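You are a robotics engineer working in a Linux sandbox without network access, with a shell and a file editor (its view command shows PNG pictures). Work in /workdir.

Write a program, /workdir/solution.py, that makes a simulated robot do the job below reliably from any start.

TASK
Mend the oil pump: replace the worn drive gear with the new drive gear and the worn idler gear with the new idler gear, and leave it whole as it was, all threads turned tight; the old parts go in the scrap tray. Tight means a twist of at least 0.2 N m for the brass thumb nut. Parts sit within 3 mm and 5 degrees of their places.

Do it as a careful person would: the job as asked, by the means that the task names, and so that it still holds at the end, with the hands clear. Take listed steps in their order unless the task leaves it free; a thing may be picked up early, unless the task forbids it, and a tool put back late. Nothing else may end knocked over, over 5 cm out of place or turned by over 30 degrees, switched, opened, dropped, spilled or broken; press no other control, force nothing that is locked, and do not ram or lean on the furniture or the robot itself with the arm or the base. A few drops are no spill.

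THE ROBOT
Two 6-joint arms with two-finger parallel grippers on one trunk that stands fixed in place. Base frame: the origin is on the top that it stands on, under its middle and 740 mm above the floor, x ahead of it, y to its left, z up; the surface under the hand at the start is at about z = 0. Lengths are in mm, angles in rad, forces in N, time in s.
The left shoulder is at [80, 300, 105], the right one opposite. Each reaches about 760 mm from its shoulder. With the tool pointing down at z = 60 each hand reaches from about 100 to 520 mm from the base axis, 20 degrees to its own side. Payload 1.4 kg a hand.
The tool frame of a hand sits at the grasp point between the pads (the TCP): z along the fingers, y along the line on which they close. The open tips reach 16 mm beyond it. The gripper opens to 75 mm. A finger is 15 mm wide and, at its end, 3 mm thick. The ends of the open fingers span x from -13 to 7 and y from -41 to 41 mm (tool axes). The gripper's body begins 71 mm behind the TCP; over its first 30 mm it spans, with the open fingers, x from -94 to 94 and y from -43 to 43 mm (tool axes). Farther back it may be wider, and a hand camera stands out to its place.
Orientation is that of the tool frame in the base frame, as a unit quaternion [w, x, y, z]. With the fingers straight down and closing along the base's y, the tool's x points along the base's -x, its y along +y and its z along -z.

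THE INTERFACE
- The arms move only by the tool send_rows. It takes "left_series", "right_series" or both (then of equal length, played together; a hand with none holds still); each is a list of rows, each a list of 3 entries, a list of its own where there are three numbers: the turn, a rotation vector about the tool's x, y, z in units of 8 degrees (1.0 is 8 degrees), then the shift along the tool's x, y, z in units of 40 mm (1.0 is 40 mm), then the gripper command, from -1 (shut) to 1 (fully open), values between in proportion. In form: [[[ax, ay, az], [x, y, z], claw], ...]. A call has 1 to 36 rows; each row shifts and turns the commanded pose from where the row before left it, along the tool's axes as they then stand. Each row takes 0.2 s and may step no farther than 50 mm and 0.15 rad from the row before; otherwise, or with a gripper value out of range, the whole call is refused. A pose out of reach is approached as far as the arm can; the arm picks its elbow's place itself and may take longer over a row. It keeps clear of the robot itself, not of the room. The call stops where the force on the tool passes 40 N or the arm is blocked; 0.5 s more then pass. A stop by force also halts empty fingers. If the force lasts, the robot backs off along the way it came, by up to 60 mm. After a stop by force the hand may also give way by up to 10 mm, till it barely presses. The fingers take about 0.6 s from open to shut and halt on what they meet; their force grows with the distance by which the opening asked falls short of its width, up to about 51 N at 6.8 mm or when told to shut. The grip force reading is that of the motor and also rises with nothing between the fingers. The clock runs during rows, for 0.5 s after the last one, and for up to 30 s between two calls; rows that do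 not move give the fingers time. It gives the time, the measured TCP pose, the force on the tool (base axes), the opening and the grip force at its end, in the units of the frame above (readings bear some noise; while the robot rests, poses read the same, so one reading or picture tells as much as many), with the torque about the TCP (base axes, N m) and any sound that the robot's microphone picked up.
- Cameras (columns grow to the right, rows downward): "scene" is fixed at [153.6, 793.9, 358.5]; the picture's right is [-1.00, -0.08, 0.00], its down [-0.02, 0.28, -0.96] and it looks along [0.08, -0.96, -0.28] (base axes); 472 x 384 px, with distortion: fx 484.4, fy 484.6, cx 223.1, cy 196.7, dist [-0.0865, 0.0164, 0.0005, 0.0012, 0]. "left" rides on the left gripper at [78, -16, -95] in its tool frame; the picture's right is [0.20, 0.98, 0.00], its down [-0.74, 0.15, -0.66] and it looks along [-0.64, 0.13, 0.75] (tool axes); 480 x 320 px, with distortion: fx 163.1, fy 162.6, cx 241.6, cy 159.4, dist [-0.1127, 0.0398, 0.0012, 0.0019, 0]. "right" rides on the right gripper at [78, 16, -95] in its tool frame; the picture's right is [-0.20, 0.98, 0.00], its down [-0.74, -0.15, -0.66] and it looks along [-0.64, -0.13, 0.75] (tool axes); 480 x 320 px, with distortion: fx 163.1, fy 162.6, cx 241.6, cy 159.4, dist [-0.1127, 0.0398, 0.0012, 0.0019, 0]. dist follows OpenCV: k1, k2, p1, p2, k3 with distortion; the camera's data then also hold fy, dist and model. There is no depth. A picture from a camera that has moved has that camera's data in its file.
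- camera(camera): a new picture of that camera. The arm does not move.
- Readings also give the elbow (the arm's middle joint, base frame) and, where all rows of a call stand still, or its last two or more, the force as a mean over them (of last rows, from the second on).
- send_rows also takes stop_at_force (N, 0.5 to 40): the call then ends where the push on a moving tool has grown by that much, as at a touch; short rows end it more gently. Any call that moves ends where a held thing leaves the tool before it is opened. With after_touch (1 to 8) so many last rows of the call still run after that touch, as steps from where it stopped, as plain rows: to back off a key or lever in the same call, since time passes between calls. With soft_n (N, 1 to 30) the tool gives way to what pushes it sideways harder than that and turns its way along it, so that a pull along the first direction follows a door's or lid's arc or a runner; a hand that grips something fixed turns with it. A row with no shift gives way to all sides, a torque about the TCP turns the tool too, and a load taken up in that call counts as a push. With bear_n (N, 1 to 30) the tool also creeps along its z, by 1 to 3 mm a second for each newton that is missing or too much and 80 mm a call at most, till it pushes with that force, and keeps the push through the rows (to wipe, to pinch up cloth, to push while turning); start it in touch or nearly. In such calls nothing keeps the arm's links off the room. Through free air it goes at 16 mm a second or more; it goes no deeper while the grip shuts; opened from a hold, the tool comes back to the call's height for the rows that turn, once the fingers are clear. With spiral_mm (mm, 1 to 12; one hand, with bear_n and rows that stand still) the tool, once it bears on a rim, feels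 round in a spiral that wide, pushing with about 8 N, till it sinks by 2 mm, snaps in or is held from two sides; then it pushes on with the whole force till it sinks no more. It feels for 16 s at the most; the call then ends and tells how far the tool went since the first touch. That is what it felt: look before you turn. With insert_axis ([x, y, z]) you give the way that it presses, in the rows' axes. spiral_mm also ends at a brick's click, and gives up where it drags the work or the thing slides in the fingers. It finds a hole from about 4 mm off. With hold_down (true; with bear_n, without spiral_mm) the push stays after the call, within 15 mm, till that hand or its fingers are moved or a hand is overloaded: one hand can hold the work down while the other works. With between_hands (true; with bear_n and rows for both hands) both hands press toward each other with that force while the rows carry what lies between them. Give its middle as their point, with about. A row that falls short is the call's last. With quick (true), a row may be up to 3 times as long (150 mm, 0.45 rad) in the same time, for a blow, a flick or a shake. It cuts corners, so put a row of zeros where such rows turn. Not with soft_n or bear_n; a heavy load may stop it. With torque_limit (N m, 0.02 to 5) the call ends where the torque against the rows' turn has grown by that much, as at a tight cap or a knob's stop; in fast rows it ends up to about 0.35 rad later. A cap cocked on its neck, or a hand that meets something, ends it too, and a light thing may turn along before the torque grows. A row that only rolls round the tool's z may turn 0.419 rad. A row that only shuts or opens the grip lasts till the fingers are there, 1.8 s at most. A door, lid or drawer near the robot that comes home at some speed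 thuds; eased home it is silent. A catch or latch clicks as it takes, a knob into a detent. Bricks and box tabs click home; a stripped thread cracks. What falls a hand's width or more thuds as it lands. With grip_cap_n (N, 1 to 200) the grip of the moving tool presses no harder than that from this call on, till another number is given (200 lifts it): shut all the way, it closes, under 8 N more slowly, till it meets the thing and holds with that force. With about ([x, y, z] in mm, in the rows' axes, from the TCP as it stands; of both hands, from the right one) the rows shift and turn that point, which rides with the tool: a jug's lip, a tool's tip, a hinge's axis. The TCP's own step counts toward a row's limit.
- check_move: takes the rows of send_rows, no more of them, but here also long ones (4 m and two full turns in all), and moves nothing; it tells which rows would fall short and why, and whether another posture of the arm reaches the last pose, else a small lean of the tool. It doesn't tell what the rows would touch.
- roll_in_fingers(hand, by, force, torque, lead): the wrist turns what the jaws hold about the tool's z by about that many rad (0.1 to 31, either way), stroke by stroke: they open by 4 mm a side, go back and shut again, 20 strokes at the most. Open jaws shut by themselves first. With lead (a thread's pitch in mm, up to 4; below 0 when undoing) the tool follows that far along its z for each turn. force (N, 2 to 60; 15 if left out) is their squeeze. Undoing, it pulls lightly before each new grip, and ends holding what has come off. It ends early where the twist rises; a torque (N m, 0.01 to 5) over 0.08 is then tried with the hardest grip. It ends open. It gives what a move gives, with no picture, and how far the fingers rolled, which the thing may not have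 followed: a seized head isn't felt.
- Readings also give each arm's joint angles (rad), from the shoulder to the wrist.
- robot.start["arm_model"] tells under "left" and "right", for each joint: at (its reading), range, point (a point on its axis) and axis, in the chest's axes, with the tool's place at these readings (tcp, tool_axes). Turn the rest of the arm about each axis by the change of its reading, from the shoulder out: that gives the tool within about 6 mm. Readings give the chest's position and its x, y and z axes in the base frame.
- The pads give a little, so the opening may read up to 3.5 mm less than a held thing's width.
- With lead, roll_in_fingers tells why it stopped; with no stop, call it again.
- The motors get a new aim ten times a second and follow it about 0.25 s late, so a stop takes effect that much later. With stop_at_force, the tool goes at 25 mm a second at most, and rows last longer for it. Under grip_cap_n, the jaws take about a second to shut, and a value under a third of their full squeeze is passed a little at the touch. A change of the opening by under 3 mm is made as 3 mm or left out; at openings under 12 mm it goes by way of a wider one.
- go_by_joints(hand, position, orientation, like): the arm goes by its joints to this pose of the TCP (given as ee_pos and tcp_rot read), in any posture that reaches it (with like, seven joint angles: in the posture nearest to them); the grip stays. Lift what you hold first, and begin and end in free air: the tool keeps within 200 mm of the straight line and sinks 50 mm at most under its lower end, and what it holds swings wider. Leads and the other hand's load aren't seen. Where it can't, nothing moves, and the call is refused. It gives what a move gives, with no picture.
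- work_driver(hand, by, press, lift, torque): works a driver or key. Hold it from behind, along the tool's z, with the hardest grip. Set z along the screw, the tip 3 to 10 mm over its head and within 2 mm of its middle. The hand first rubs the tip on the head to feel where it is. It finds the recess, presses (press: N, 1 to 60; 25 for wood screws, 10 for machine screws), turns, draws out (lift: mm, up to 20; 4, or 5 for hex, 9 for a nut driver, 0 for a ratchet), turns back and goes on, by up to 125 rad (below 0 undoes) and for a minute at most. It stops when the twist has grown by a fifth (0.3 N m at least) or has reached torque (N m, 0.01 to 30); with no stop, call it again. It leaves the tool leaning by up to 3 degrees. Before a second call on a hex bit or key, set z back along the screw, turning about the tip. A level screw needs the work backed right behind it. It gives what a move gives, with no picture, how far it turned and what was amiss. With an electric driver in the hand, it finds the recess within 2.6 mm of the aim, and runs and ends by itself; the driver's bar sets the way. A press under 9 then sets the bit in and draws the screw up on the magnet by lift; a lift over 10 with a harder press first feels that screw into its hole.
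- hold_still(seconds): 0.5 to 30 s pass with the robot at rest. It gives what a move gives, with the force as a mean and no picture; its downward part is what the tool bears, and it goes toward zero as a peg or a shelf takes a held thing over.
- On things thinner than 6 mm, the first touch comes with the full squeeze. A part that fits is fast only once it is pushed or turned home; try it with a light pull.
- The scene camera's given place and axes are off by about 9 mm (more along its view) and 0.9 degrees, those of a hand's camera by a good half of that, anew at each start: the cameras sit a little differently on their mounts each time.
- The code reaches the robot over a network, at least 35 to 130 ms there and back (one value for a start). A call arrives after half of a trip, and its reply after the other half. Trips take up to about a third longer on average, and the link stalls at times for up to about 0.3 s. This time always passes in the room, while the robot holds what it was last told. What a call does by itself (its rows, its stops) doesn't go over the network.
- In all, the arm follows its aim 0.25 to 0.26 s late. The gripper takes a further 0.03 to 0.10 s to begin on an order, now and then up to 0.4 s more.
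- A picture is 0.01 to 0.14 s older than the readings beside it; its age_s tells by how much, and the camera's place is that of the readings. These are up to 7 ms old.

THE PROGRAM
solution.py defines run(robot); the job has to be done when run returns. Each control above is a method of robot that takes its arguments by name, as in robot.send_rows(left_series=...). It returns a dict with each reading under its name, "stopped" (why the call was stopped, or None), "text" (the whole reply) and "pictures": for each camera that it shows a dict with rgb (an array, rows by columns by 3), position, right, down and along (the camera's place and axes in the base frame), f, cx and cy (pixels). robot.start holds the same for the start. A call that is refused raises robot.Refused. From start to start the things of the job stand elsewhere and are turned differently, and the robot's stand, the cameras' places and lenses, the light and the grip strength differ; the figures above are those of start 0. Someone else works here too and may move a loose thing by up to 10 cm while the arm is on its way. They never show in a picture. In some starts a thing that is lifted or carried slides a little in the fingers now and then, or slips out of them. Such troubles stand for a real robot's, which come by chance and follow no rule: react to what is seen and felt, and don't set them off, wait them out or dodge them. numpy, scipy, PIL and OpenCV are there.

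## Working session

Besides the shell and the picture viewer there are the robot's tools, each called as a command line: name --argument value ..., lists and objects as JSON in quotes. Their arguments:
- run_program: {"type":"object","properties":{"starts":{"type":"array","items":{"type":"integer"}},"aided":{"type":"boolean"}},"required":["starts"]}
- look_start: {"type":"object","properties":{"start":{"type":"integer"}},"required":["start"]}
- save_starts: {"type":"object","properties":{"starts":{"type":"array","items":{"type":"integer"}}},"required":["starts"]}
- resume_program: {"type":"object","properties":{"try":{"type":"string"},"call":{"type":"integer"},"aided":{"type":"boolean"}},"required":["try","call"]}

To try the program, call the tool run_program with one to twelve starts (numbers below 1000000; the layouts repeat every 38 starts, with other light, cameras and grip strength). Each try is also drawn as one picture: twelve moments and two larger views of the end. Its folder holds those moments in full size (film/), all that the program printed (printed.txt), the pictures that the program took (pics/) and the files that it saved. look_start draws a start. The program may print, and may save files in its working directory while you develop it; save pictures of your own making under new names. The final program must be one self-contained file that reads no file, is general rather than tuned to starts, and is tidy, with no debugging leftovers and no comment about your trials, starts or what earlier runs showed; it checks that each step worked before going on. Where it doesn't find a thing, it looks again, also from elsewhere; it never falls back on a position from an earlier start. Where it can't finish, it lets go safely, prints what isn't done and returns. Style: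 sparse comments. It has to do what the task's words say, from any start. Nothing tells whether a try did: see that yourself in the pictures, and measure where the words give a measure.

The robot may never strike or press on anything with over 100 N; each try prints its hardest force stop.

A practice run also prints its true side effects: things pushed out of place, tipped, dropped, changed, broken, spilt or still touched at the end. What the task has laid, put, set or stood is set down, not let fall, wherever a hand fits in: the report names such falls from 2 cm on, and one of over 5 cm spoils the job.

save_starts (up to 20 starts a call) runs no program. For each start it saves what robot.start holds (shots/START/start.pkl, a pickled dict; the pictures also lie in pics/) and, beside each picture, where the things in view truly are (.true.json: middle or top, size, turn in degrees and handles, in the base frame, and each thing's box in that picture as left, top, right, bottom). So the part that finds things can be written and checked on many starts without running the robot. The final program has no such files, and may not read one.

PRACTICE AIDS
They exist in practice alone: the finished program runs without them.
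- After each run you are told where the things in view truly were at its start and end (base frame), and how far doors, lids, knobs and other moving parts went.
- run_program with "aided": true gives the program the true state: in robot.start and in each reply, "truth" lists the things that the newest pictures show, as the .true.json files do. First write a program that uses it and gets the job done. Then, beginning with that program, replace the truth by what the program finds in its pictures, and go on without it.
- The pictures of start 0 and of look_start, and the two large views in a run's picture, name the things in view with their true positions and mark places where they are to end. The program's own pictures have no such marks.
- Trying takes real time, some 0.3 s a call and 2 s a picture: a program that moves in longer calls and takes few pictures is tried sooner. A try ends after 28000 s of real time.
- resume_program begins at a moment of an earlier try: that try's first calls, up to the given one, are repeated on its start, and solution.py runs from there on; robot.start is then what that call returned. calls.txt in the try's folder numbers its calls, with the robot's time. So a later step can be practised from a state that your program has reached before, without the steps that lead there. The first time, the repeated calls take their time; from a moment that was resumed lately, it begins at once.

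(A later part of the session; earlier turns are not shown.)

```bash
cd /workdir && cat src/a_geometry.py src/b_vision.py src/c_shapes.py
```

```text
"""Mends the oil pump: nuts and cover off, worn gears to the scrap tray, new gears in, cover and nuts on.

The arms are soft and their readings coarse, so every precise step is steered by fitting the edges
of the parts' shapes to the hand cameras' pictures. Lengths are in mm, angles in rad.
"""
import itertools
from collections import namedtuple
from contextlib import suppress
from functools import cached_property, lru_cache

import cv2
import numpy as np
from scipy.spatial.transform import Rotation

inv = np.linalg.inv
norm = np.linalg.norm
rad = np.radians
UP = np.array([0.0, 0.0, 1.0])


class Trouble(Exception):
    """A step could not be done."""


# ---------------------------------------------------------------- poses

def rot(vector):
    return cv2.Rodrigues(np.asarray(vector, float))[0]


def rotvec(m):
    axis = np.array([m[2, 1] - m[1, 2], m[0, 2] - m[2, 0], m[1, 0] - m[0, 1]])
    size, cosine = norm(axis), m[0, 0] + m[1, 1] + m[2, 2] - 1
    if cosine < -1.9:
        return Rotation.from_matrix(m).as_rotvec()
    return axis * np.arctan2(size, cosine) / max(size, 1e-12)


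def frame(place=(0, 0, 0), axes=None):
    pose = np.eye(4)
    pose[:3, 3] = place
    if axes is not None:
        pose[:3, :3] = axes
    return pose


def spin(angle):
    return rot([0, 0, angle])


def upright(place, yaw=0.0):
    return frame(place, spin(yaw))


def yaw_of(pose):
    return np.arctan2(pose[1, 0] - pose[0, 1], pose[0, 0] + pose[1, 1])


def tilt_of(pose):
    return np.arccos(np.clip(pose[2, 2], -1, 1))


def wrap(angle, period=2 * np.pi):
    return (angle + period / 2) % period - period / 2


def apply(pose, points):
    return np.asarray(points, float) @ pose[:3, :3].T + pose[:3, 3]


def shifted(pose, by):
    return frame(by) @ pose


def nudged(pose, step):
    """The pose shifted by step[:3] and turned about its own origin by step[3:], both in outer axes."""
    return frame(pose[:3, 3] + step[:3], rot(step[3:]) @ pose[:3, :3])


def gap(start, end):
    """The step that nudges start onto end."""
    return np.r_[end[:3, 3] - start[:3, 3], rotvec(end[:3, :3] @ start[:3, :3].T)]


def unit(vectors):
    return vectors / np.maximum(norm(vectors, axis=-1, keepdims=True), 1e-9)


def cross_matrix(v):
    return np.array([[0, -v[2], v[1]], [v[2], 0, -v[0]], [-v[1], v[0], 0]])


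def beads(start, end, first, last):
    """Balls (centre, radius) along a line, their radius going from first to last."""
    count = int(norm(np.subtract(end, start)) / (0.35 * (first + last))) + 2
    return np.linspace([*start, first], [*end, last], count)


def carried(pose, balls):
    return np.c_[apply(pose, balls[:, :3]), balls[:, 3]]


def grid(*axes):
    return np.stack(np.meshgrid(*axes, indexing="ij"), -1).astype(float)

# ---------------------------------------------------------------- pictures and edge fitting

ANY, BRASS, YELLOW_IN, YELLOW_OUT, DARK_IN, RED_IN = range(6)


class Picture:
    """A picture as three maps (light, yellow, red) with its lens and the camera's pose."""

    def __init__(self, raw, pose=None):
        self.rgb = np.asarray(raw["rgb"])
        r, g, b = np.moveaxis(self.rgb.astype(np.float32), 2, 0)
        total = r + g + b + 30
        self.maps = np.dstack([2 * np.sqrt(total / 300), 2 * (r + g - 2 * b) / total, 3 * (r - g) / total])
        self.focal = np.array([raw["f"], raw.get("fy", raw["f"])], float)
        self.centre = np.array([raw["cx"], raw["cy"]], float)
        self.dist = np.array(raw.get("dist", [0] * 5), float)
        self.size = np.array(self.rgb.shape[1::-1])
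        if pose is None:
            u, _, v = np.linalg.svd(np.array([raw["right"], raw["down"], raw["along"]]).T)
            pose = frame(raw["position"], u @ v)
        self.pose = pose
        self.hand = []

    @property
    def eye(self):
        return self.pose[:3, 3]

    @cached_property
    def grain(self):
        """The direction across the edge at each pixel, as a doubled angle; short where the picture is plain."""
        down, right = np.gradient(cv2.GaussianBlur(self.maps, (0, 0), 0.6), axis=(0, 1))
        xx, yy, xy = (right * right).sum(2), (down * down).sum(2), (right * down).sum(2)
        return np.dstack([xx - yy, 2 * xy]) / (xx + yy + 3 * np.percentile(xx + yy, 30) + 0.01 ** 2)[..., None]

    def project(self, points):
        """Pixels of points; those behind the camera or far to its side land outside the picture."""
        local = (np.asarray(points, float) - self.eye) @ self.pose[:3, :3]
        depth = np.maximum(local[..., 2], 1e-3)
        x, y = local[..., 0] / depth, local[..., 1] / depth
        k1, k2, p1, p2 = self.dist[:4]
        r = np.minimum(x * x + y * y, 4.0)
        s = 1 + k1 * r + k2 * r * r
        bent = np.stack([x * s + 2 * p1 * x * y + p2 * r + 2 * p2 * np.minimum(x * x, 4),
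                         y * s + 2 * p2 * x * y + p1 * r + 2 * p1 * np.minimum(y * y, 4)], -1)
        pixels = bent * self.focal + self.centre
        return np.where((local[..., 2:] > 5) & (np.abs(x) + np.abs(y) < 5)[..., None], pixels, -999.0)

    def rays(self, pixels):
        lens = np.array([[self.focal[0], 0, self.centre[0]], [0, self.focal[1], self.centre[1]], [0, 0, 1]])
        flat = cv2.undistortPointsIter(np.asarray(pixels, float).reshape(-1, 1, 2), lens, self.dist, None, None,
                                       (3, 30, 1e-7)).reshape(-1, 2)
        return np.c_[flat, np.ones(len(flat))] @ self.pose[:3, :3].T

    def on_level(self, pixels, z):
        rays = self.rays(pixels)
        return self.eye + rays * ((z - self.eye[2]) / np.minimum(rays[:, 2], -1e-3))[:, None]

    def shows(self, pixels, border=3):
        return ((pixels > border) & (pixels < self.size - 1 - border)).all(-1)

    def read(self, pixels, image=None):
        image = self.maps if image is None else image
        flat = np.asarray(pixels, np.float32).reshape(-1, 2)
        rows = -(-len(flat) // 1024)
        padded = np.zeros((rows * 1024, 2), np.float32)
        padded[:len(flat)] = flat
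        values = cv2.remap(image, padded.reshape(rows, 1024, 2), None, cv2.INTER_LINEAR,
                           borderMode=cv2.BORDER_REPLICATE)
        return values.reshape(rows * 1024, -1)[:len(flat)].reshape(np.shape(pixels)[:-1] + image.shape[2:])

    def uncovered(self, balls):
        """A map that is 1 where none of the balls (centre, radius) shows."""
        pixels = grid(np.arange(1.5, self.size[1], 4), np.arange(1.5, self.size[0], 4))[..., ::-1]
        centres = balls[:, :3] - self.eye
        reach = (centres ** 2).sum(1) - balls[:, 3] ** 2
        covered = (unit(self.rays(pixels)) @ centres[reach > 0].T > np.sqrt(reach[reach > 0])).any(1)
        free = cv2.erode((~covered).reshape(pixels.shape[:2]).astype(np.float32), np.ones((3, 3)))
        return cv2.resize(free, tuple(self.size))


class Edges:
    """Points on edges, each with the edge's direction (inside to its left) and its kind."""

    def __init__(self, points, along, outward, kind):
        self.points, self.along, self.outward = (np.asarray(a, float) for a in (points, along, outward))
        self.kind = np.broadcast_to(kind, len(self.points))

    @staticmethod
    def join(parts):
        return Edges(*(np.concatenate([getattr(p, key) for p in parts])
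                       for key in ("points", "along", "outward", "kind")))

    @staticmethod
    def line(corners, outward, kind, spacing=2.0):
        corners = np.asarray(corners, float)
        length = np.r_[0, np.cumsum(norm(np.diff(corners, axis=0), axis=1))]
        count = max(1, round(length[-1] / spacing))
        at = (np.arange(count) + 0.5) * length[-1] / count

        def sample(s):
            return np.stack([np.interp(s, length, c) for c in corners.T], -1)

        along = unit(sample(at + 0.3) - sample(at - 0.3))
        out = np.cross(along, UP) if outward is None else np.broadcast_to(outward, along.shape)
        return Edges(sample(at), along, out, kind)

    def __len__(self):
        return len(self.points)

    def __getitem__(self, which):
        return Edges(self.points[which], self.along[which], self.outward[which], self.kind[which])

    def moved(self, pose):
        axes = pose[:3, :3].T
        return Edges(apply(pose, self.points), self.along @ axes, self.outward @ axes, self.kind)

    def in_picture(self, picture):
        """Pixels and outward normals."""
        pixels = picture.project(self.points)
        along = unit(picture.project(self.points + 0.1 * self.along) - pixels)
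        normals = along[:, ::-1] * [1, -1]
        side = ((picture.project(self.points + 0.1 * self.outward) - pixels) * normals).sum(1)
        return pixels, normals * np.where(side < 0, -1, 1)[:, None]


def contrast(change, kind):
    """How much a change of the maps from inside to outside looks like an edge of that kind."""
    light, yellow, red = np.moveaxis(change, -1, 0)
    plain = np.sqrt(light ** 2 + 0.5 * yellow ** 2 + 0.5 * red ** 2)
    return np.select([kind == BRASS, kind == YELLOW_IN, kind == YELLOW_OUT, kind == DARK_IN, kind == RED_IN],
                     [np.maximum(-yellow, 0.5 * plain), -yellow, yellow, light, -red], plain).clip(0)


def seek(picture, pixels, normals, kind, reach):
    """Offset along each normal to the best edge within reach, and that edge's contrast."""
    steps = np.arange(-reach - 1.5, reach + 1.51, 0.5)
    line = pixels[:, None] + steps[:, None] * normals[:, None]
    across = 0.7 * normals[:, None, ::-1] * [1, -1]
    profile = (picture.read(line - across) + picture.read(line + across)) / 2
    strength = contrast(profile[:, 4:] - profile[:, :-4], kind[:, None])
    before, here, after = strength[:, :-2], strength[:, 1:-1], strength[:, 2:]
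    steps = steps[3:-3]
    peaks = np.where((here >= before) & (here > after), here, 0)
    best = (np.sqrt(peaks) * np.exp(-0.5 * (steps / reach) ** 2)).argmax(1)
    rows = np.arange(len(best))
    before, here, after = before[rows, best], here[rows, best], after[rows, best]
    fine = 0.25 * (after - before) / np.maximum(2 * here - before - after, 1e-6)
    return steps[best] + fine.clip(-0.3, 0.3), peaks[rows, best]


class Fit:
    """A fitted pose, the information on it (as of nudged) and the share of its edges that were found."""

    def __init__(self, pose, information, support, count):
        self.pose, self.information, self.support, self.count = pose, information, support, count


def fit_edges(pose, views, spread, reaches=(4, 3, 2, 1.5, 1.5)):
    """Fits a pose to edges. views: (picture, function of the pose that gives the visible edges in its frame).

    spread is the covariance of the first guess.
    """
    guess, prior = pose, inv(spread)
    information, found, count, shown = np.zeros((6, 6)), 0.0, 0, None
    for turn, reach in enumerate(reaches):
        if turn % 2 == 0:
            shown = [edges(pose) for _, edges in views]
        slopes, offsets, weights = [np.zeros((0, 6))], [np.zeros(0)], [np.zeros(0)]
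        for (picture, _), local in zip(views, shown):
            if not len(local):
                continue
            edges = local.moved(pose)
            pixels, normals = edges.in_picture(picture)
            offset, strength = seek(picture, pixels, normals, edges.kind, reach)
            pull = np.stack([((picture.project(edges.points + 0.1 * e) - pixels) * normals).sum(1) / 0.1
                             for e in np.eye(3)], -1)
            slopes.append(np.c_[pull, np.cross(edges.points - pose[:3, 3], pull)])
            offsets.append(offset)
            weights.append((strength / 0.2 - 0.15).clip(0, 1) * picture.shows(pixels))
        slope, offset, weight = np.concatenate(slopes), np.concatenate(offsets), np.concatenate(weights)
        step, back = np.zeros(6), gap(pose, guess)
        for scale in (reach, 0.5 * reach, 0.35 * reach, 0.35 * reach):
            trust = weight / (1 + ((offset - slope @ step) / scale) ** 2) ** 2
            information = (slope.T * trust) @ slope / (0.8 * reach) ** 2
            step = np.linalg.solve(information + prior, (slope.T * trust) @ offset / (0.8 * reach) ** 2 + prior @ back)
        pose = nudged(pose, step)
        count = len(offset)
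        found = (np.minimum(3 * weight, 1) * (np.abs(offset - slope @ step) < 0.8)).sum()
    return Fit(pose, information, found / max(count, 1), count)


def doubled(normals):
    x, y = normals.T
    return np.c_[x * x - y * y, 2 * x * y]


def agreement(picture, pixels, normals):
    return (picture.read(pixels, picture.grain) * doubled(normals)).sum(-1) * picture.shows(pixels)


def likeness(pose, view):
    """How well a picture's edges run along those of a view: near 0 by chance, 1 at best."""
    edges = view[1](pose).moved(pose)
    return agreement(view[0], *edges.in_picture(view[0])).sum() / max(len(edges), 40) if len(edges) else 0.0


def slide(pose, view, reach):
    """The pose, moved across the line of sight by up to reach, at which a view's edges show best."""
    picture, edges = view[0], view[1](pose).moved(pose)
    if len(edges) < 10:
        return pose
    edges = edges[::1 + len(edges) // 300]
    pixels, normals = edges.in_picture(picture)
    middle = edges.points.mean(0)
    centre, depth = picture.project(middle), (middle - picture.eye) @ picture.pose[:3, 2]
    span = int(reach * picture.focal[0] / depth) + 1
    steps = np.linspace(-span, span, min(2 * span + 1, 41))
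    shifts = np.array(list(itertools.product(steps, steps)))
    at, across = pixels + shifts[:, None], normals * (0.6 + steps[1] - steps[0])
    strength = contrast(picture.read(at + across) - picture.read(at - across), edges.kind)
    score = (np.minimum(strength, 0.4) * np.where(edges.kind == ANY, 0.6, 1) * picture.shows(at)).sum(1)
    best = shifts[(score * (1 - 0.1 * (norm(shifts, axis=1) / span) ** 2)).argmax()]
    return shifted(pose, picture.eye + depth * picture.rays(centre + best)[0] - middle)


def spread_of(shift, turn):
    """A covariance from standard deviations in mm and degrees."""
    return np.diag(np.r_[np.broadcast_to(shift, 3), rad(np.broadcast_to(turn, 3))] ** 2 + 1e-12)


# ---------------------------------------------------------------- shapes

def disc(radius, x=0.0, y=0.0):
    a = np.linspace(0, 2 * np.pi, 48, endpoint=False)
    return np.c_[x + radius * np.cos(a), y + radius * np.sin(a)]


def box(x0, x1, y0, y1):
    return np.array([[x0, y0], [x1, y0], [x1, y1], [x0, y1]], float)


def hull(*outlines):
    return cv2.convexHull(np.vstack(outlines).astype(np.float32))[:, 0].astype(float)


def rim(outline, z, kind=ANY, spacing=2.0):
    closed = np.vstack([outline, outline[:1]])
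    return Edges.line(np.c_[closed, np.full(len(closed), z)], None, kind, spacing)


class Shape:
    """Upright prisms (outline, foot, top, kind of its outline or None), further rims, and holes (outline, floor)."""

    GRID = 0.25

    def __init__(self, prisms, rims=(), holes=(), spacing=1.5):
        self.prisms, self.rims = prisms, list(rims)
        self.ends = [(rim(outline, z, kind, spacing), outward) for outline, foot, top, kind in prisms
                     if kind is not None for z, outward in ((top, 1), (foot, -1))]
        self.solids = [(rim(hull(outline), 0, spacing=6), foot, top) for outline, foot, top, _ in prisms]
        self.cloud = np.vstack([side.points + z * UP for side, *ends in self.solids for z in ends])
        corners = np.vstack([p[0] for p in prisms])
        self.low = np.r_[corners.min(0) - 2, min(p[1] for p in prisms)]
        self.high = np.r_[corners.max(0) + 2, max(p[2] for p in prisms)]
        cells = tuple(np.ceil((self.high - self.low)[1::-1] / self.GRID).astype(int) + 1)
        self.foot, self.top = np.full(cells, 1e3, np.float32), np.full(cells, -1e3, np.float32)
        for outline, foot, top, _ in prisms:
            inside = self.raster(outline)
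            self.foot[inside] = np.minimum(self.foot[inside], foot)
            self.top[inside] = np.maximum(self.top[inside], top)
        for outline, floor in holes:
            inside = self.raster(outline)
            self.top[inside] = np.minimum(self.top[inside], floor)
        kernel = cv2.getStructuringElement(cv2.MORPH_ELLIPSE, (5, 5))
        self.top, self.foot = cv2.erode(self.top, kernel) - 0.3, cv2.dilate(self.foot, kernel) - 0.01

    def raster(self, outline):
        mask = np.zeros(self.top.shape, np.uint8)
        cv2.fillPoly(mask, [np.round((outline - self.low[:2]) / self.GRID * 16).astype(np.int32)], 1, shift=4)
        return mask > 0

    def holds(self, points):
        i = ((points[..., 0] - self.low[0]) / self.GRID + 0.5).clip(0, self.top.shape[1] - 1).astype(int)
        j = ((points[..., 1] - self.low[1]) / self.GRID + 0.5).clip(0, self.top.shape[0] - 1).astype(int)
        return (points[..., 2] < self.top[j, i]) & (points[..., 2] > self.foot[j, i])

    def distance(self, points):
        """About how far points are from the shape, below 0 inside it."""
        least = np.inf
        for side, foot, top in self.solids:
            across = (points @ side.outward.T - (side.points * side.outward).sum(1)).max(1)
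            above = np.maximum(foot - points[:, 2], points[:, 2] - top)
            least = np.minimum(least, np.hypot(across.clip(0), above.clip(0)) + np.maximum(across, above).clip(None, 0))
        return least

    def edges(self, eye):
        """Rims, and the upright lines where flanks turn away from the eye."""
        parts = list(self.rims)
        for edges, outward in self.ends:
            flank = ((eye - edges.points) * edges.outward).sum(1) > 0
            face = (eye[2] - edges.points[0, 2]) * outward > 0
            parts.append(edges[flank | face if edges.kind[0] == ANY else flank ^ face])
        for outline, foot, top, kind in self.prisms:
            if kind is None:
                continue
            sides = np.roll(outline, -1, 0) - outline
            normals = unit(sides[:, ::-1] * [1, -1])
            facing = ((eye[:2] - outline) * normals).sum(1) > 0
            convex = (np.roll(normals, 1, 0) * sides).sum(1) < 0
            for i in np.flatnonzero((facing != np.roll(facing, 1)) & convex):
                ends = [[*outline[i], foot + 0.7], [*outline[i], top - 0.7]]
                parts.append(Edges.line(ends, [*(normals[i] + normals[i - 1]), 0], kind, 1.5))
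        return Edges.join(parts)


def clearance(balls, shapes):
    """The least distance from balls (centre, radius) to shapes (shape, pose), up to 40."""
    least = 40.0
    for shape, pose in shapes:
        local = apply(inv(pose), balls[:, :3])
        near = norm(np.maximum(shape.low - local, local - shape.high).clip(0), axis=1) - balls[:, 3] < least
        if near.any():
            least = min(least, (shape.distance(local[near]) - balls[near, 3]).min())
    return least


def hidden(points, eye, shape, pose):
    """Which points a shape at that pose hides from the eye."""
    back = inv(pose)
    points, eye = apply(back, points), apply(back, eye)
    ray = eye - points
    ray[np.abs(ray) < 1e-6] = 1e-6
    a, b = (shape.low - points) / ray, (shape.high - points) / ray
    enter, leave = np.minimum(a, b).max(1).clip(0), np.maximum(a, b).min(1).clip(None, 1)
    result = np.zeros(len(points), bool)
    through = np.flatnonzero(leave > enter)
    if len(through):
        at = enter[through, None] + (leave - enter)[through, None] * np.linspace(0, 1, 70) ** 1.5
        result[through] = shape.holds(points[through, None] + at[..., None] * ray[through, None]).any(1)
    return result


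class Finger:
    """The finger on the +y side of the tool, its pad at y = 0."""

    Z = np.array([14.7, 6.7, -1.3, -7.3, -16.3, -31.3, -43.3, -62.0, -75.0])
    OUTER = np.array([2.68, 4.18, 5.64, 6.48, 9.12, 15.54, 20.5, 27.0, 27.0])
    INNER = np.array([0.0, 0.17, 0.26, 0.69, 1.27, 2.21, 3.07, 4.0, 4.0])
    BACK = np.array([-4.0, -12.3, -19.3, -24.8, -33.2, -46.9, -58.5, -100.0, -100.0])
    FRONT = 6.2
    TIP = np.r_[np.c_[BACK, 0 * Z, Z][:4], [[FRONT, 0, Z[0]]]]
    low, high = np.array([-100.0, -0.5, -75.0]), np.array([8.0, 29.0, 16.0])

    @classmethod
    def holds(cls, points):
        x, y, z = np.moveaxis(points, -1, 0)
        outer, inner, back = (np.interp(-z, -cls.Z, side) for side in (cls.OUTER, cls.INNER, cls.BACK))
        return (x < cls.FRONT + 1.5) & (x > back - 1.5) & (y > inner - 0.5) & (y < outer + 1.5)

    @classmethod
    def poses(cls, width):
        return [frame([0, side * width / 2, 0], np.diag([1.0, side, 1.0])) for side in (1, -1)]

    @classmethod
    def outline(cls, width, eye):
        """The edges of both fingers against the bench, in the tool's frame."""
        z, parts = cls.Z[:7], []
        for side, pose in zip((1, -1), cls.poses(width)):
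            lines = [Edges.line(np.c_[cls.FRONT + 0 * z, cls.OUTER[:7], z], [0, 1, 0], DARK_IN, 1.5),
                     Edges.line([[cls.FRONT, 0.5, z[0]], [cls.FRONT, 2.2, z[0]]], UP, DARK_IN, 0.8)]
            if width / 2 - side * eye[1] > 12:
                lines.append(Edges.line(np.c_[cls.BACK[:7], cls.INNER[:7], z], [0, -1, 0], DARK_IN, 1.5))
            parts.append(Edges.join(lines).moved(pose))
        return Edges.join(parts)


@lru_cache
def hand_balls(width):
    """Balls (centre, radius) that fill the hand, in the tool's frame."""
    parts = [beads([x, -24, -91], [x, 24, -91], 22, 22) for x in (-75, -55, -35, -15)]
    parts += [beads([-44, 0, -110], [-44, 0, -170], 35, 35), beads([-84, 0, -166], [-44, 0, -240], 45, 45),
              beads([0, 0, -140], [60, 0, -135], 14, 14), beads([90, -22, -110], [90, 22, -110], 20, 20)]
    for z in (14, 11, 8, 4.5, 1, -3, -7, -12, -18, -25, -33, -43, -55, -66):
        outer, inner, back = (np.interp(-z, -Finger.Z, side) for side in (Finger.OUTER, Finger.INNER, Finger.BACK))
        r = (outer - inner) / 2
        row = beads([Finger.FRONT - r, inner + r, z], [max(back, -94) + r, inner + r, z], 1.5 * r, 1.5 * r)
        parts += [carried(at, np.c_[row[:, :3], np.full(len(row), r)]) for at in Finger.poses(width)]
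    return np.vstack(parts)


def visible(picture, edges, others):
    """Which of these edges show, with others (shape, pose) and the picture's own hand about."""
    shown = picture.shows(picture.project(edges.points))
    for shape, pose in list(others) + picture.hand:
        index = np.flatnonzero(shown)
        shown[index] = ~hidden(edges.points[index], picture.eye, shape, pose)
    return shown


def view_of(picture, parts, others=()):
    """A view for fit_edges of parts (shape, pose in the fitted frame) among others (shape, pose)."""

    def edges(pose):
        placed = [(shape, pose @ inner) for shape, inner in parts]
        local = Edges.join([shape.edges(apply(inv(at), picture.eye)).moved(inner)
                            for (shape, at), (_, inner) in zip(placed, parts)])
        local = local[visible(picture, local.moved(pose), placed + list(others))]
        pixels = picture.project(apply(pose, local.points)).round() @ [1, 1000]
        return local[np.sort(np.unique(pixels, return_index=True)[1])]

    return picture, edges
```

```bash
cd /workdir && cat src/d_arm.py src/e_parts.py
```

```text
# ---------------------------------------------------------------- arms

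SIDES = ("left", "right")
JOINTS = [0, 1, 3, 4, 5, 6]
DOWN = np.diag([-1.0, 1.0, -1.0])
OPEN = 75.0


def pointing(place, heading, lean=0.0):
    """A tool pose with the fingers down, the camera looking toward heading, the fingers leaning that way."""
    return frame(place, spin(heading) @ rot([0, -lean, 0]) @ DOWN)


class Chain:
    """An arm's joints."""

    def __init__(self, model, chest):
        self.rest, self.limits = np.array(model["at"])[JOINTS], np.array(model["range"])[JOINTS].T
        self.points, self.axes = np.array(model["point"])[JOINTS] + chest, unit(np.array(model["axis"])[JOINTS])
        u, _, v = np.linalg.svd(np.array(model["tool_axes"]).T)
        self.tool = frame(np.add(model["tcp"], chest), u @ v)
        self.foot = self.points[0] * [1, 1, 0]

    def links(self, q):
        """The tool's pose, and a point on and the direction of each joint's axis."""
        turned, moved, points, axes = np.eye(3), np.zeros(3), np.empty((6, 3)), np.empty((6, 3))
        for i, angle in enumerate(q - self.rest):
            points[i], axes[i] = turned @ self.points[i] + moved, turned @ self.axes[i]
            turned = turned @ rot(self.axes[i] * angle)
            moved = points[i] - turned @ self.points[i]
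        return frame(moved, turned) @ self.tool, points, axes

    def pose(self, q):
        return self.links(q)[0]

    def jacobian(self, q):
        pose, points, axes = self.links(q)
        return pose, np.vstack([np.cross(axes, pose[:3, 3] - points).T, axes.T])

    def seed(self, goal):
        wrist = apply(goal, apply(inv(self.tool), self.points[5])) - self.foot
        tool = self.points[5] - self.foot
        q = np.array([self.rest[0], 0.3, 1.4, 1.3, np.pi / 2, 0.0])
        q[0] += self.axes[0, 2] * wrap(np.arctan2(wrist[1], wrist[0]) - np.arctan2(tool[1], tool[0]))
        pose, _, axes = self.links(q)
        q[5] = axes[5, 2] * wrap(np.arctan2(*goal[1::-1, 1]) - np.arctan2(*pose[1::-1, 1]))
        return q

    def solve(self, goal, q=None, spare=0.005):
        """Joint angles for a pose. At the joints' limits the place is kept and the tool leans."""
        low, high = self.limits[0] + spare, self.limits[1] - spare
        q = (self.seed(goal) if q is None else q).clip(low, high)
        weights = np.array([1, 1, 1, 20, 20, 20.0])
        for _ in range(40):
            pose, jacobian = self.jacobian(q)
            error, jacobian, free = gap(pose, goal) * weights, jacobian * weights[:, None], np.ones(6, bool)
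            for _ in range(3):
                part = jacobian * free
                step = np.linalg.solve(part.T @ part + 0.5 * np.eye(6), part.T @ error)
                stuck = ((q <= low) & (step < 0)) | ((q >= high) & (step > 0))
                if not stuck.any():
                    break
                free &= ~stuck
            size = np.abs(step).max()
            q = (q + step * min(1, 0.3 / max(size, 1e-9))).clip(low, high)
            if size < 1e-4:
                break
        return q


class Shot(Picture):
    """A hand camera's picture. Its pose follows what is known of the arm."""

    def taken(self, arm):
        self.arm, self.q, self.width = arm, arm.q, arm.width
        return self.refresh()

    def refresh(self):
        self.tool = self.arm.pose_at(self.q)
        self.pose = self.tool @ self.arm.mount
        self.hand = [(Finger, self.tool @ at) for at in Finger.poses(self.width)]
        return self


class Arm:
    """Moves one arm by true poses: it allows for the readings' errors and leads the joints over their friction."""

    DRAG = np.array([9, 4, 19, 27, 23, 21]) * 1e-3
    DRAG_BY_REACH = np.array([0, 7e-5, 0, 0, 0, 0])
    STIFFNESS = 85e3

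    def __init__(self, robot, side):
        self.robot, self.side = robot, side
        self.chain = Chain(robot.start["arm_model"][side], np.array(robot.start["chest position"]))
        self.errors = np.zeros(6)
        self.tool_error = np.eye(4)
        self.trim, self.load = np.zeros((2, 6)), 0.0
        self.opening = OPEN
        self.q = self.chain.rest
        self.note(robot.start)
        self.aim, self.goal = self.chain.pose(self.q), self.q
        self.given_mount = inv(self.aim) @ Picture(robot.start["pictures"][side]).pose
        self.mount = self.given_mount

    def note(self, reply):
        self.reply = reply
        w, x, y, z = reply[self.side + "_tcp_rot"]
        read = frame(reply[self.side + "_ee_pos"], Rotation.from_quat([x, y, z, w]).as_matrix())
        angles = np.array(reply[self.side + "_joint angles"])[JOINTS]
        self.q = (self.chain.solve(read, angles, -0.1) + angles) / 2
        self.width, self.force = reply[self.side + "_width"], np.array(reply[self.side + "_force"])
        self.twist = reply[self.side + "_torque"][2]
        return reply

    def pose_at(self, q):
        return self.chain.pose(q + self.errors) @ self.tool_error

    @property
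    def pose(self):
        return self.pose_at(self.q)

    def solve(self, goal, q=None, spare=0.03):
        """Joint readings for a true pose."""
        q = self.chain.solve(goal @ inv(self.tool_error), None if q is None else q + self.errors, -0.1)
        for _ in range(2):
            read = self.chain.pose(q - self.errors)
            read[:3, 3] += goal[:3, 3] - self.pose_at(q - self.errors)[:3, 3]
            q = self.chain.solve(read, q - self.errors, spare) + self.errors
        return q - self.errors

    def reach(self, points):
        return norm((points - self.chain.foot)[..., :2], axis=-1)

    def bearing(self, point):
        return np.arctan2(*(point - self.chain.foot)[1::-1])

    def sweep(self, start, end, step):
        """Joint readings along a straight line of the joints."""
        distance = norm(gap(self.chain.pose(start), self.chain.pose(end))[:3])
        count = int(max(1.1 * distance / step, np.abs(end - start).max() / min(0.13, step / 120))) + 1
        return list(np.linspace(start, end, count + 1)[1:])

    def line(self, start, end, step):
        """Joint readings along a straight line of the tool."""
        a, b = self.chain.pose(start)[:3, 3], self.chain.pose(end)[:3, 3]
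        count = max(1, int(np.ceil(max(norm(b - a) / step, np.abs(end - start).max() / min(0.13, step / 80)))))
        path = []
        for share in np.arange(1, count) / count:
            q = start + share * (end - start)
            path.append(self.chain.solve(frame(a + share * (b - a), self.chain.pose(q)[:3, :3]), q, 0.02))
        return path + [end]

    def send(self, steps, **options):
        """Plays aims (poses) and openings (numbers). False if the robot stopped the call."""
        rows, longest = [], 3 if options.get("quick") else 1
        for aim in steps:
            if np.isscalar(aim):
                self.opening, aim = aim, self.aim
            step = gap(self.aim, aim)
            count = int(max(norm(step[:3]) / 49, norm(step[3:]) / 0.147) / longest) + 1
            for _ in range(count):
                shift, turn = step.reshape(2, 3) @ self.aim[:3, :3] / count
                rows.append([(turn / rad(8)).round(6).tolist(), (shift / 40).round(6).tolist(),
                             2 * self.opening / OPEN - 1])
                self.aim = nudged(self.aim, step / count)
        for first in range(0, len(rows), 36):
            self.note(self.robot.send_rows(**{self.side + "_series": rows[first:first + 36]}, **options))
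            if self.reply["stopped"] or "out of reach" in self.reply["text"]:
                reply, self.aim = self.reply, self.chain.pose(self.q)
                self.relax()
                self.reply = reply
                return False
        return True

    def aim_for(self, q, way=np.zeros(6)):
        """The aim that brings joints moving that way to rest at q."""
        lever = self.chain.jacobian(q)[1][2]
        lead = way * (self.DRAG + self.DRAG_BY_REACH * np.abs(lever)) + lever * self.load / self.STIFFNESS
        lead += np.select([way < 0, way > 0], self.trim, self.trim.mean(0))
        return self.chain.pose((q + lead).clip(self.chain.limits[0] + 0.004, self.chain.limits[1] - 0.004))

    def follow(self, path, learn=False, ease=True, **options):
        """Plays joint readings and openings, then eases the aim to where no joint creeps."""
        begin, at, way, steps = self.q, self.q, np.zeros(6), []
        for q in path:
            if np.isscalar(q):
                steps.append(q)
                continue
            moving = np.abs(q - at) > 0.0012
            way, at, self.goal = np.where(moving, np.sign(q - at), way), np.where(moving, q, at), q
            steps.append(self.aim_for(at, way))
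        if ease:
            steps += [steps[-1], self.aim_for(self.goal)]
        done = self.send(steps, **options)
        if done and learn:
            far = np.abs(self.q - begin) > 0.02
            self.trim += 0.15 * (self.goal - self.q).clip(-0.006, 0.006) * np.array([way < 0, way > 0]) * far
        return done

    def through(self, poses, step, start=None):
        """Joint readings along straight lines through true poses."""
        path = [self.q if start is None else start]
        for pose in poses:
            near = norm(gap(self.pose_at(path[-1]), pose)[3:]) < 0.8
            path += self.line(path[-1], self.solve(pose, path[-1] if near else None), step)
        return path[1:]

    def move(self, goal, step=40.0, **options):
        return self.follow(self.through([goal], step), learn=True, **options)

    def press(self, poses, step=2.0, **options):
        """Moves through poses that may lie beyond what the tool touches."""
        return self.follow(self.through(poses, step), ease=False, **options)

    def settle(self, goal, within, point=(0, 0, 0), rise=6.0):
        """Comes down to a pose until a point of the tool is close. Returns the shift that the goal needed."""
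        shift = np.zeros(3)
        for attempt in range(5):
            if attempt:
                shift -= 0.7 * miss.clip(-4, 4)
                self.move(shifted(goal, shift + rise * UP), 8)
            self.move(shifted(goal, shift), 5)
            miss = apply(self.pose, point) - apply(goal, point)
            if norm(miss * [1, 1, 0.5]) < within:
                break
        return shift

    def relax(self):
        """Sets the aim anew to where the arm is."""
        for aim in (self.aim_for(self.q), self.chain.pose(self.q)):
            x, y, z, w = Rotation.from_matrix(aim[:3, :3]).as_quat()
            try:
                self.note(self.robot.go_by_joints(hand=self.side, position=aim[:3, 3].tolist(), orientation=[w, x, y, z],
                                                  like=list(self.reply[self.side + "_joint angles"])))
            except self.robot.Refused:
                continue
            self.aim = aim
            return

    def grip(self, opening, **options):
        return self.send([opening], **options)

    def look(self):
        shot = Shot(self.robot.camera(camera=self.side)["pictures"][self.side])
        self.q = self.chain.solve(shot.pose @ inv(self.given_mount), self.q, -0.1)
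        return shot.taken(self)

    def links(self, q, count=6):
        """Balls (centre, radius) round the arm from its foot up to a joint."""
        joints = self.chain.links(q + self.errors)[1][:count]
        return np.vstack([beads(a, b, 45, 45) for a, b in zip([self.chain.foot, *joints], joints)])

    def find_mount(self, openings=(OPEN, 45.0, 20.0)):
        """Finds where the camera truly sits from the fingers in its picture."""
        pictures = []
        for opening in openings:
            self.grip(opening)
            pictures.append((self.look(), self.width))
            pictures[-1][0].pose = self.given_mount
        steps = np.arange(-18, 18.1, 1.5)
        shifts, score = np.array(list(itertools.product(steps, repeat=3))), 0
        for picture, width in pictures:
            edges = Finger.outline(width, picture.eye)[::4]
            normals, pixels = edges.in_picture(picture)[1], picture.project(edges.points + shifts[:, None])
            light = np.ascontiguousarray(picture.maps[..., 0])
            rise = picture.read(pixels + 2 * normals, light) - picture.read(pixels - 2 * normals, light)
            score += rise.clip(-0.2, 0.4).mean(1)
        views = [(p, lambda pose, p=p, w=w: Finger.outline(w, apply(inv(pose), p.eye))) for p, w in pictures]
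        fit = fit_edges(frame(shifts[score.argmax()]), views, spread_of(6, 0.5))
        self.mount = inv(fit.pose) @ self.given_mount
        return fit.support


class Survey:
    """A Kalman filter for the pump's place and both arms' reading errors, fed by fits of the pump.

    Each arm has lasting joint errors, a tool error, and joint errors that hold only near one posture.
    """

    LOCAL = np.array([2.5, 2, 2, 2.5, 2.5, 2.5]) * 1e-3

    def __init__(self, arms, pump, doubt=25.0):
        self.arms = arms
        self.first = {arm: 3 + 18 * i for i, arm in enumerate(arms)}
        self.postures = {arm: arm.q for arm in arms}
        self.state = np.r_[pump[:2, 3], yaw_of(pump), np.zeros(36)]
        one = np.r_[np.full(6, 0.025), 1.0, 1.0, 1.5, 0.005, 0.01, 0.005, self.LOCAL]
        self.spread = np.diag(np.r_[doubt, doubt, doubt / 200, one, one] ** 2)

    @property
    def pose(self):
        return upright([*self.state[:2], 0], self.state[2])

    def publish(self):
        for arm, i in self.first.items():
            arm.errors = self.state[i:i + 6] + self.state[i + 12:i + 18]
            arm.tool_error = nudged(np.eye(4), self.state[i + 6:i + 12])

    def age(self, arm, q):
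        keep = np.exp(-0.02 - norm(q - self.postures[arm]) / 0.7)
        self.postures[arm] = q
        local = np.arange(12, 18) + self.first[arm]
        self.state[local] *= keep
        self.spread[local] *= keep
        self.spread[:, local] *= keep
        self.spread[local, local] += (1 - keep ** 2) * self.LOCAL ** 2
        self.publish()

    def slopes(self, shot):
        """How the pump's apparent pose changes with the state."""
        pose, jacobian = shot.arm.chain.jacobian(shot.q + shot.arm.errors)
        carry = -np.eye(6)
        carry[:3, 3:] = cross_matrix(self.pose[:3, 3] - pose[:3, 3])
        slopes, i = np.zeros((6, len(self.state))), self.first[shot.arm]
        slopes[:, i:i + 18] = carry @ np.c_[jacobian, np.kron(np.eye(2), pose[:3, :3]), jacobian]
        slopes[[0, 1, 5], [0, 1, 2]] = 1
        return slopes

    def sight(self, shot, parts, others=(), least=0.5):
        """Fits the pump in a shot and learns from it. Returns the share of its edges that were found."""
        self.age(shot.arm, shot.q)
        slopes = self.slopes(shot.refresh())
        expected = slopes @ self.spread @ slopes.T
        doubt, view = np.sqrt(expected.diagonal()[:3].max()), view_of(shot, parts, others)
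        guess, reaches = self.pose, (5, 4, 3, 2, 1.5, 1.5)
        if doubt > 2.5:
            guess, reaches = slide(guess, view, min(3 * doubt, 45)), (8, 7, 6) + reaches
        fit = fit_edges(guess, [view], 4 * expected + spread_of(2, 0.5), reaches)
        if fit.count < 80:
            return 0.0
        if fit.support > least:
            gain = self.spread @ slopes.T @ inv(expected + inv(fit.information + inv(spread_of(50, 20))))
            self.state += gain @ gap(self.pose, fit.pose)
            self.spread -= gain @ slopes @ self.spread
            self.spread = (self.spread + self.spread.T) / 2
            self.publish()
            shot.refresh()
        return fit.support


# ---------------------------------------------------------------- the pump's parts

STUDS = (62.0, -62.0)
BORES = {"drive": 16.0, "idler": -16.0}
LENGTHS = {"drive": 68.0, "idler": 49.0}
GEAR_SEAT, DECK, NUT_SEAT, STUD_TOP = 35.0, 69.0, 87.2, 97.0
STUB, GEAR_FACE, TOOTH, PITCH = 10.0, 33.7, np.pi / 5, 1.25
BODY = hull(*(disc(27, 0, y) for y in BORES.values()), *(disc(12, 0, y) for y in STUDS))
BOLTS = [(x, y) for x in (-38.55, 38.55) for y in (-83.35, 83.35)]


def pocket_rim(y):
    edges = rim(disc(19.15, 0, y), DECK, DARK_IN, 1.5)
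    return edges[edges.points[:, 1] / y > 0.03]


def teeth():
    flank = np.array([[12.05, 2.5], [15.5, 2.0], [18.8, 0.75]])
    tooth = np.vstack([flank * [1, -1], flank[::-1]])
    return Shape([(np.vstack([tooth @ spin(k * TOOTH)[:2, :2].T for k in range(10)]), STUB, GEAR_FACE, ANY)], spacing=1.2)


def shaft(length):
    return Shape([(disc(5.5), 0, STUB, ANY), (disc(5.5), GEAR_FACE, length - 0.7, ANY)], spacing=1.2)


PLATE = Shape([(box(-49.5, 49.5, -94.05, 94.05), 1.3, 7.9, YELLOW_IN)] + [(disc(5.5, *at), 8, 13, None) for at in BOLTS],
              [rim(box(-47.6, -37.05, -35.3, 35.3), 8.1, YELLOW_OUT)]
              + [rim(disc(7.47, *at), 9.15, YELLOW_OUT, 1.5) for at in BOLTS], spacing=2.5)
HOUSING = Shape([(BODY, 8, DECK, None), (box(-50, 0, -10, 10), 20, 44, None), (box(0, 80, -6, 6), 15, 44, None),
                 (disc(24, 75), 10, 16, None)] + [(disc(4, 0, y), DECK, STUD_TOP, None) for y in STUDS],
                [rim(BODY, DECK)] + [pocket_rim(y) for y in BORES.values()],
                [(disc(19.2, 0, y), GEAR_SEAT + STUB) for y in BORES.values()])
PUMP = [(PLATE, np.eye(4)), (HOUSING, np.eye(4))]
COVER = [(Shape([(BODY, 0, 10.2, ANY)] + [(disc(12.4, 0, y), 10.2, 18.2, ANY) for y in BORES.values()]
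                + [(disc(10.5, 0, y), 10.2, 18.2, ANY) for y in STUDS],
                [rim(disc(7.1, 0, BORES["idler"]), 18.5, YELLOW_IN, 1), rim(disc(6.1, 0, BORES["drive"]), 18.2, ANY, 1)]
                + [rim(disc(4.45, 0, y), 18.2, ANY, 1) for y in STUDS], spacing=2.0), np.eye(4))]
NUT = [(Shape([(disc(13.55), 6.45, 16, BRASS), (disc(8), 0, 6.45, ANY)],
              [rim(disc(4.0), z, DARK_IN, 1) for z in (-0.1, 16)], spacing=1.2), np.eye(4))]
GEARS = {kind: [(teeth(), np.eye(4)), (shaft(length), np.eye(4))] for kind, length in LENGTHS.items()}
OVERTURN = frame((STUB + GEAR_FACE) * UP, rot([np.pi, 0, 0]))


def placed(parts, pose):
    return [(shape, pose @ inner) for shape, inner in parts]


CLOSED = PUMP + placed(COVER, frame([0, 0, DECK])) + [placed(NUT, frame([0, y, NUT_SEAT]))[0] for y in STUDS]
TRAY = [(Shape([(box(-75, 75, -65, 65), 0, 30, RED_IN)], holes=[(box(-70, 70, -60, 60), 4)], spacing=3.0), np.eye(4))]
LEAFLET = [(Shape([(np.array([[0, 0], [205, 0], [150, 270], [137, 270.0]]), -220, 220, None)]),
            frame(axes=rot([np.pi / 2, 0, 0])))]
POLE = [(Shape([(disc(54, -2), 0, 45, None), (disc(42, -2), 45, 80, None), (disc(30, -15), 80, 130, None),
                (disc(25, -40), 130, 250, None)]), np.eye(4))]
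PINCH = np.array([-1.0, 0.0, 7.0])

Hold = namedtuple("Hold", "height width opening")  # height: over the foot, where the pads' point PINCH is put
BY_RIM, BY_SIDES = Hold(12.5, 27.0, 52.0), Hold(11.5, 54.0, OPEN)
BY_SHAFT, BY_TEETH = Hold(45.7, 11.0, 52.0), Hold(22.0, 37.0, 66.0)

# like: the least likeness at which it counts as seen; tilts: those at which it is looked for;
# stages: tilts at which it is set down on its way to upright; perches: where it can stand in the pump (y, z)
Kind = namedtuple("Kind", "parts holds weight like tilts stages perches")
ANY_TILT = range(15, 181, 15)
IN_POCKETS = list(itertools.product(BORES.values(), (GEAR_SEAT, DECK - STUB)))
ON_STUD = list(itertools.product(STUDS, (NUT_SEAT, 92, STUD_TOP)))
ON_STUDS = [(0, z) for z in (DECK, 78, 88, STUD_TOP)]
KINDS = {"nut": Kind(NUT, [BY_RIM], 0.6, 0.48, ANY_TILT, (0, 22, 95, 105, 180), ON_STUD),
         "cover": Kind(COVER, [BY_SIDES], 2.0, 0.3, (20, 40, 180), (0,), ON_STUDS),
         "drive": Kind(GEARS["drive"], [BY_SHAFT, BY_TEETH], 1.7, 0.19, ANY_TILT, (0, 88, 120), IN_POCKETS),
         "idler": Kind(GEARS["idler"], [BY_SHAFT, BY_TEETH], 1.6, 0.19, ANY_TILT, (0, 88, 120), IN_POCKETS),
         "tray": Kind(TRAY, [], 0.0, 0.45, (), (), [])}


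class Thing:
    """A loose thing. Its pose is that of its foot and rides on an anchor (pump, tray or arm), if it has one."""

    def __init__(self, name, kind, hue, seat=None):
        self.name, self.kind, self.hue, self.seat = name, kind, hue, seat
        vars(self).update(KINDS[kind]._asdict())
        self.cloud = np.vstack([shape.cloud for shape, _ in self.parts])
        self.middle = np.array([0, 0, 22.0 if kind in GEARS else 10.0])
        self.anchor, self.local, self.lost = None, np.eye(4), True
        self.hold = self.origin = None
        self.misses, self.failed, self.signs = [], [], np.zeros((2, 2))

    @property
    def pose(self):
        return self.local if self.anchor is None else self.anchor.pose @ self.local

    @property
    def place(self):
        return apply(self.pose, self.middle)

    @property
    def shapes(self):
        return placed(self.parts, self.pose)

    @property
    def tilted(self):
        return self.pose[2, 2] < 0.95

    def set(self, pose, anchor=None):
        self.anchor, self.lost = anchor, False
        self.local = pose if anchor is None else inv(anchor.pose) @ pose

    def lose(self):
        self.set(self.pose)
        self.lost = True

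    def floor(self, pose):
        return apply(pose, self.cloud)[:, 2].min()

    def resting(self, place, axes):
        """The pose with these axes in which the middle is over a place and the lowest point level with it."""
        return frame([*(place[:2] - axes[:2] @ self.middle), place[2] - self.floor(frame(axes=axes))], axes)

    def turns(self, pose):
        return np.arange(16) * np.pi / 8 if abs(pose[2, 2]) > 0.95 and self.kind != "cover" else (0.0, np.pi)

    def tool(self, turn, lean, hold, pose=None):
        """A tool pose that takes the thing. For one on its side, turn and lean count toward its foot."""
        pose = self.pose if pose is None else pose
        if self.kind == "cover":
            tool = pose @ pointing(hold.height * UP, turn + np.pi / 2, lean)
        elif abs(pose[2, 2]) < 0.95:
            tool = pointing(apply(pose, hold.height * UP), turn + np.arctan2(*-pose[1::-1, 2]), lean * np.cos(turn))
        else:
            tool = pointing(apply(pose, hold.height * UP), turn, lean)
        tool = tool @ frame(-PINCH)
        return shifted(tool, max(self.floor(pose) + 2.5 - apply(tool, Finger.TIP)[:, 2].min(), 0) * UP)
```

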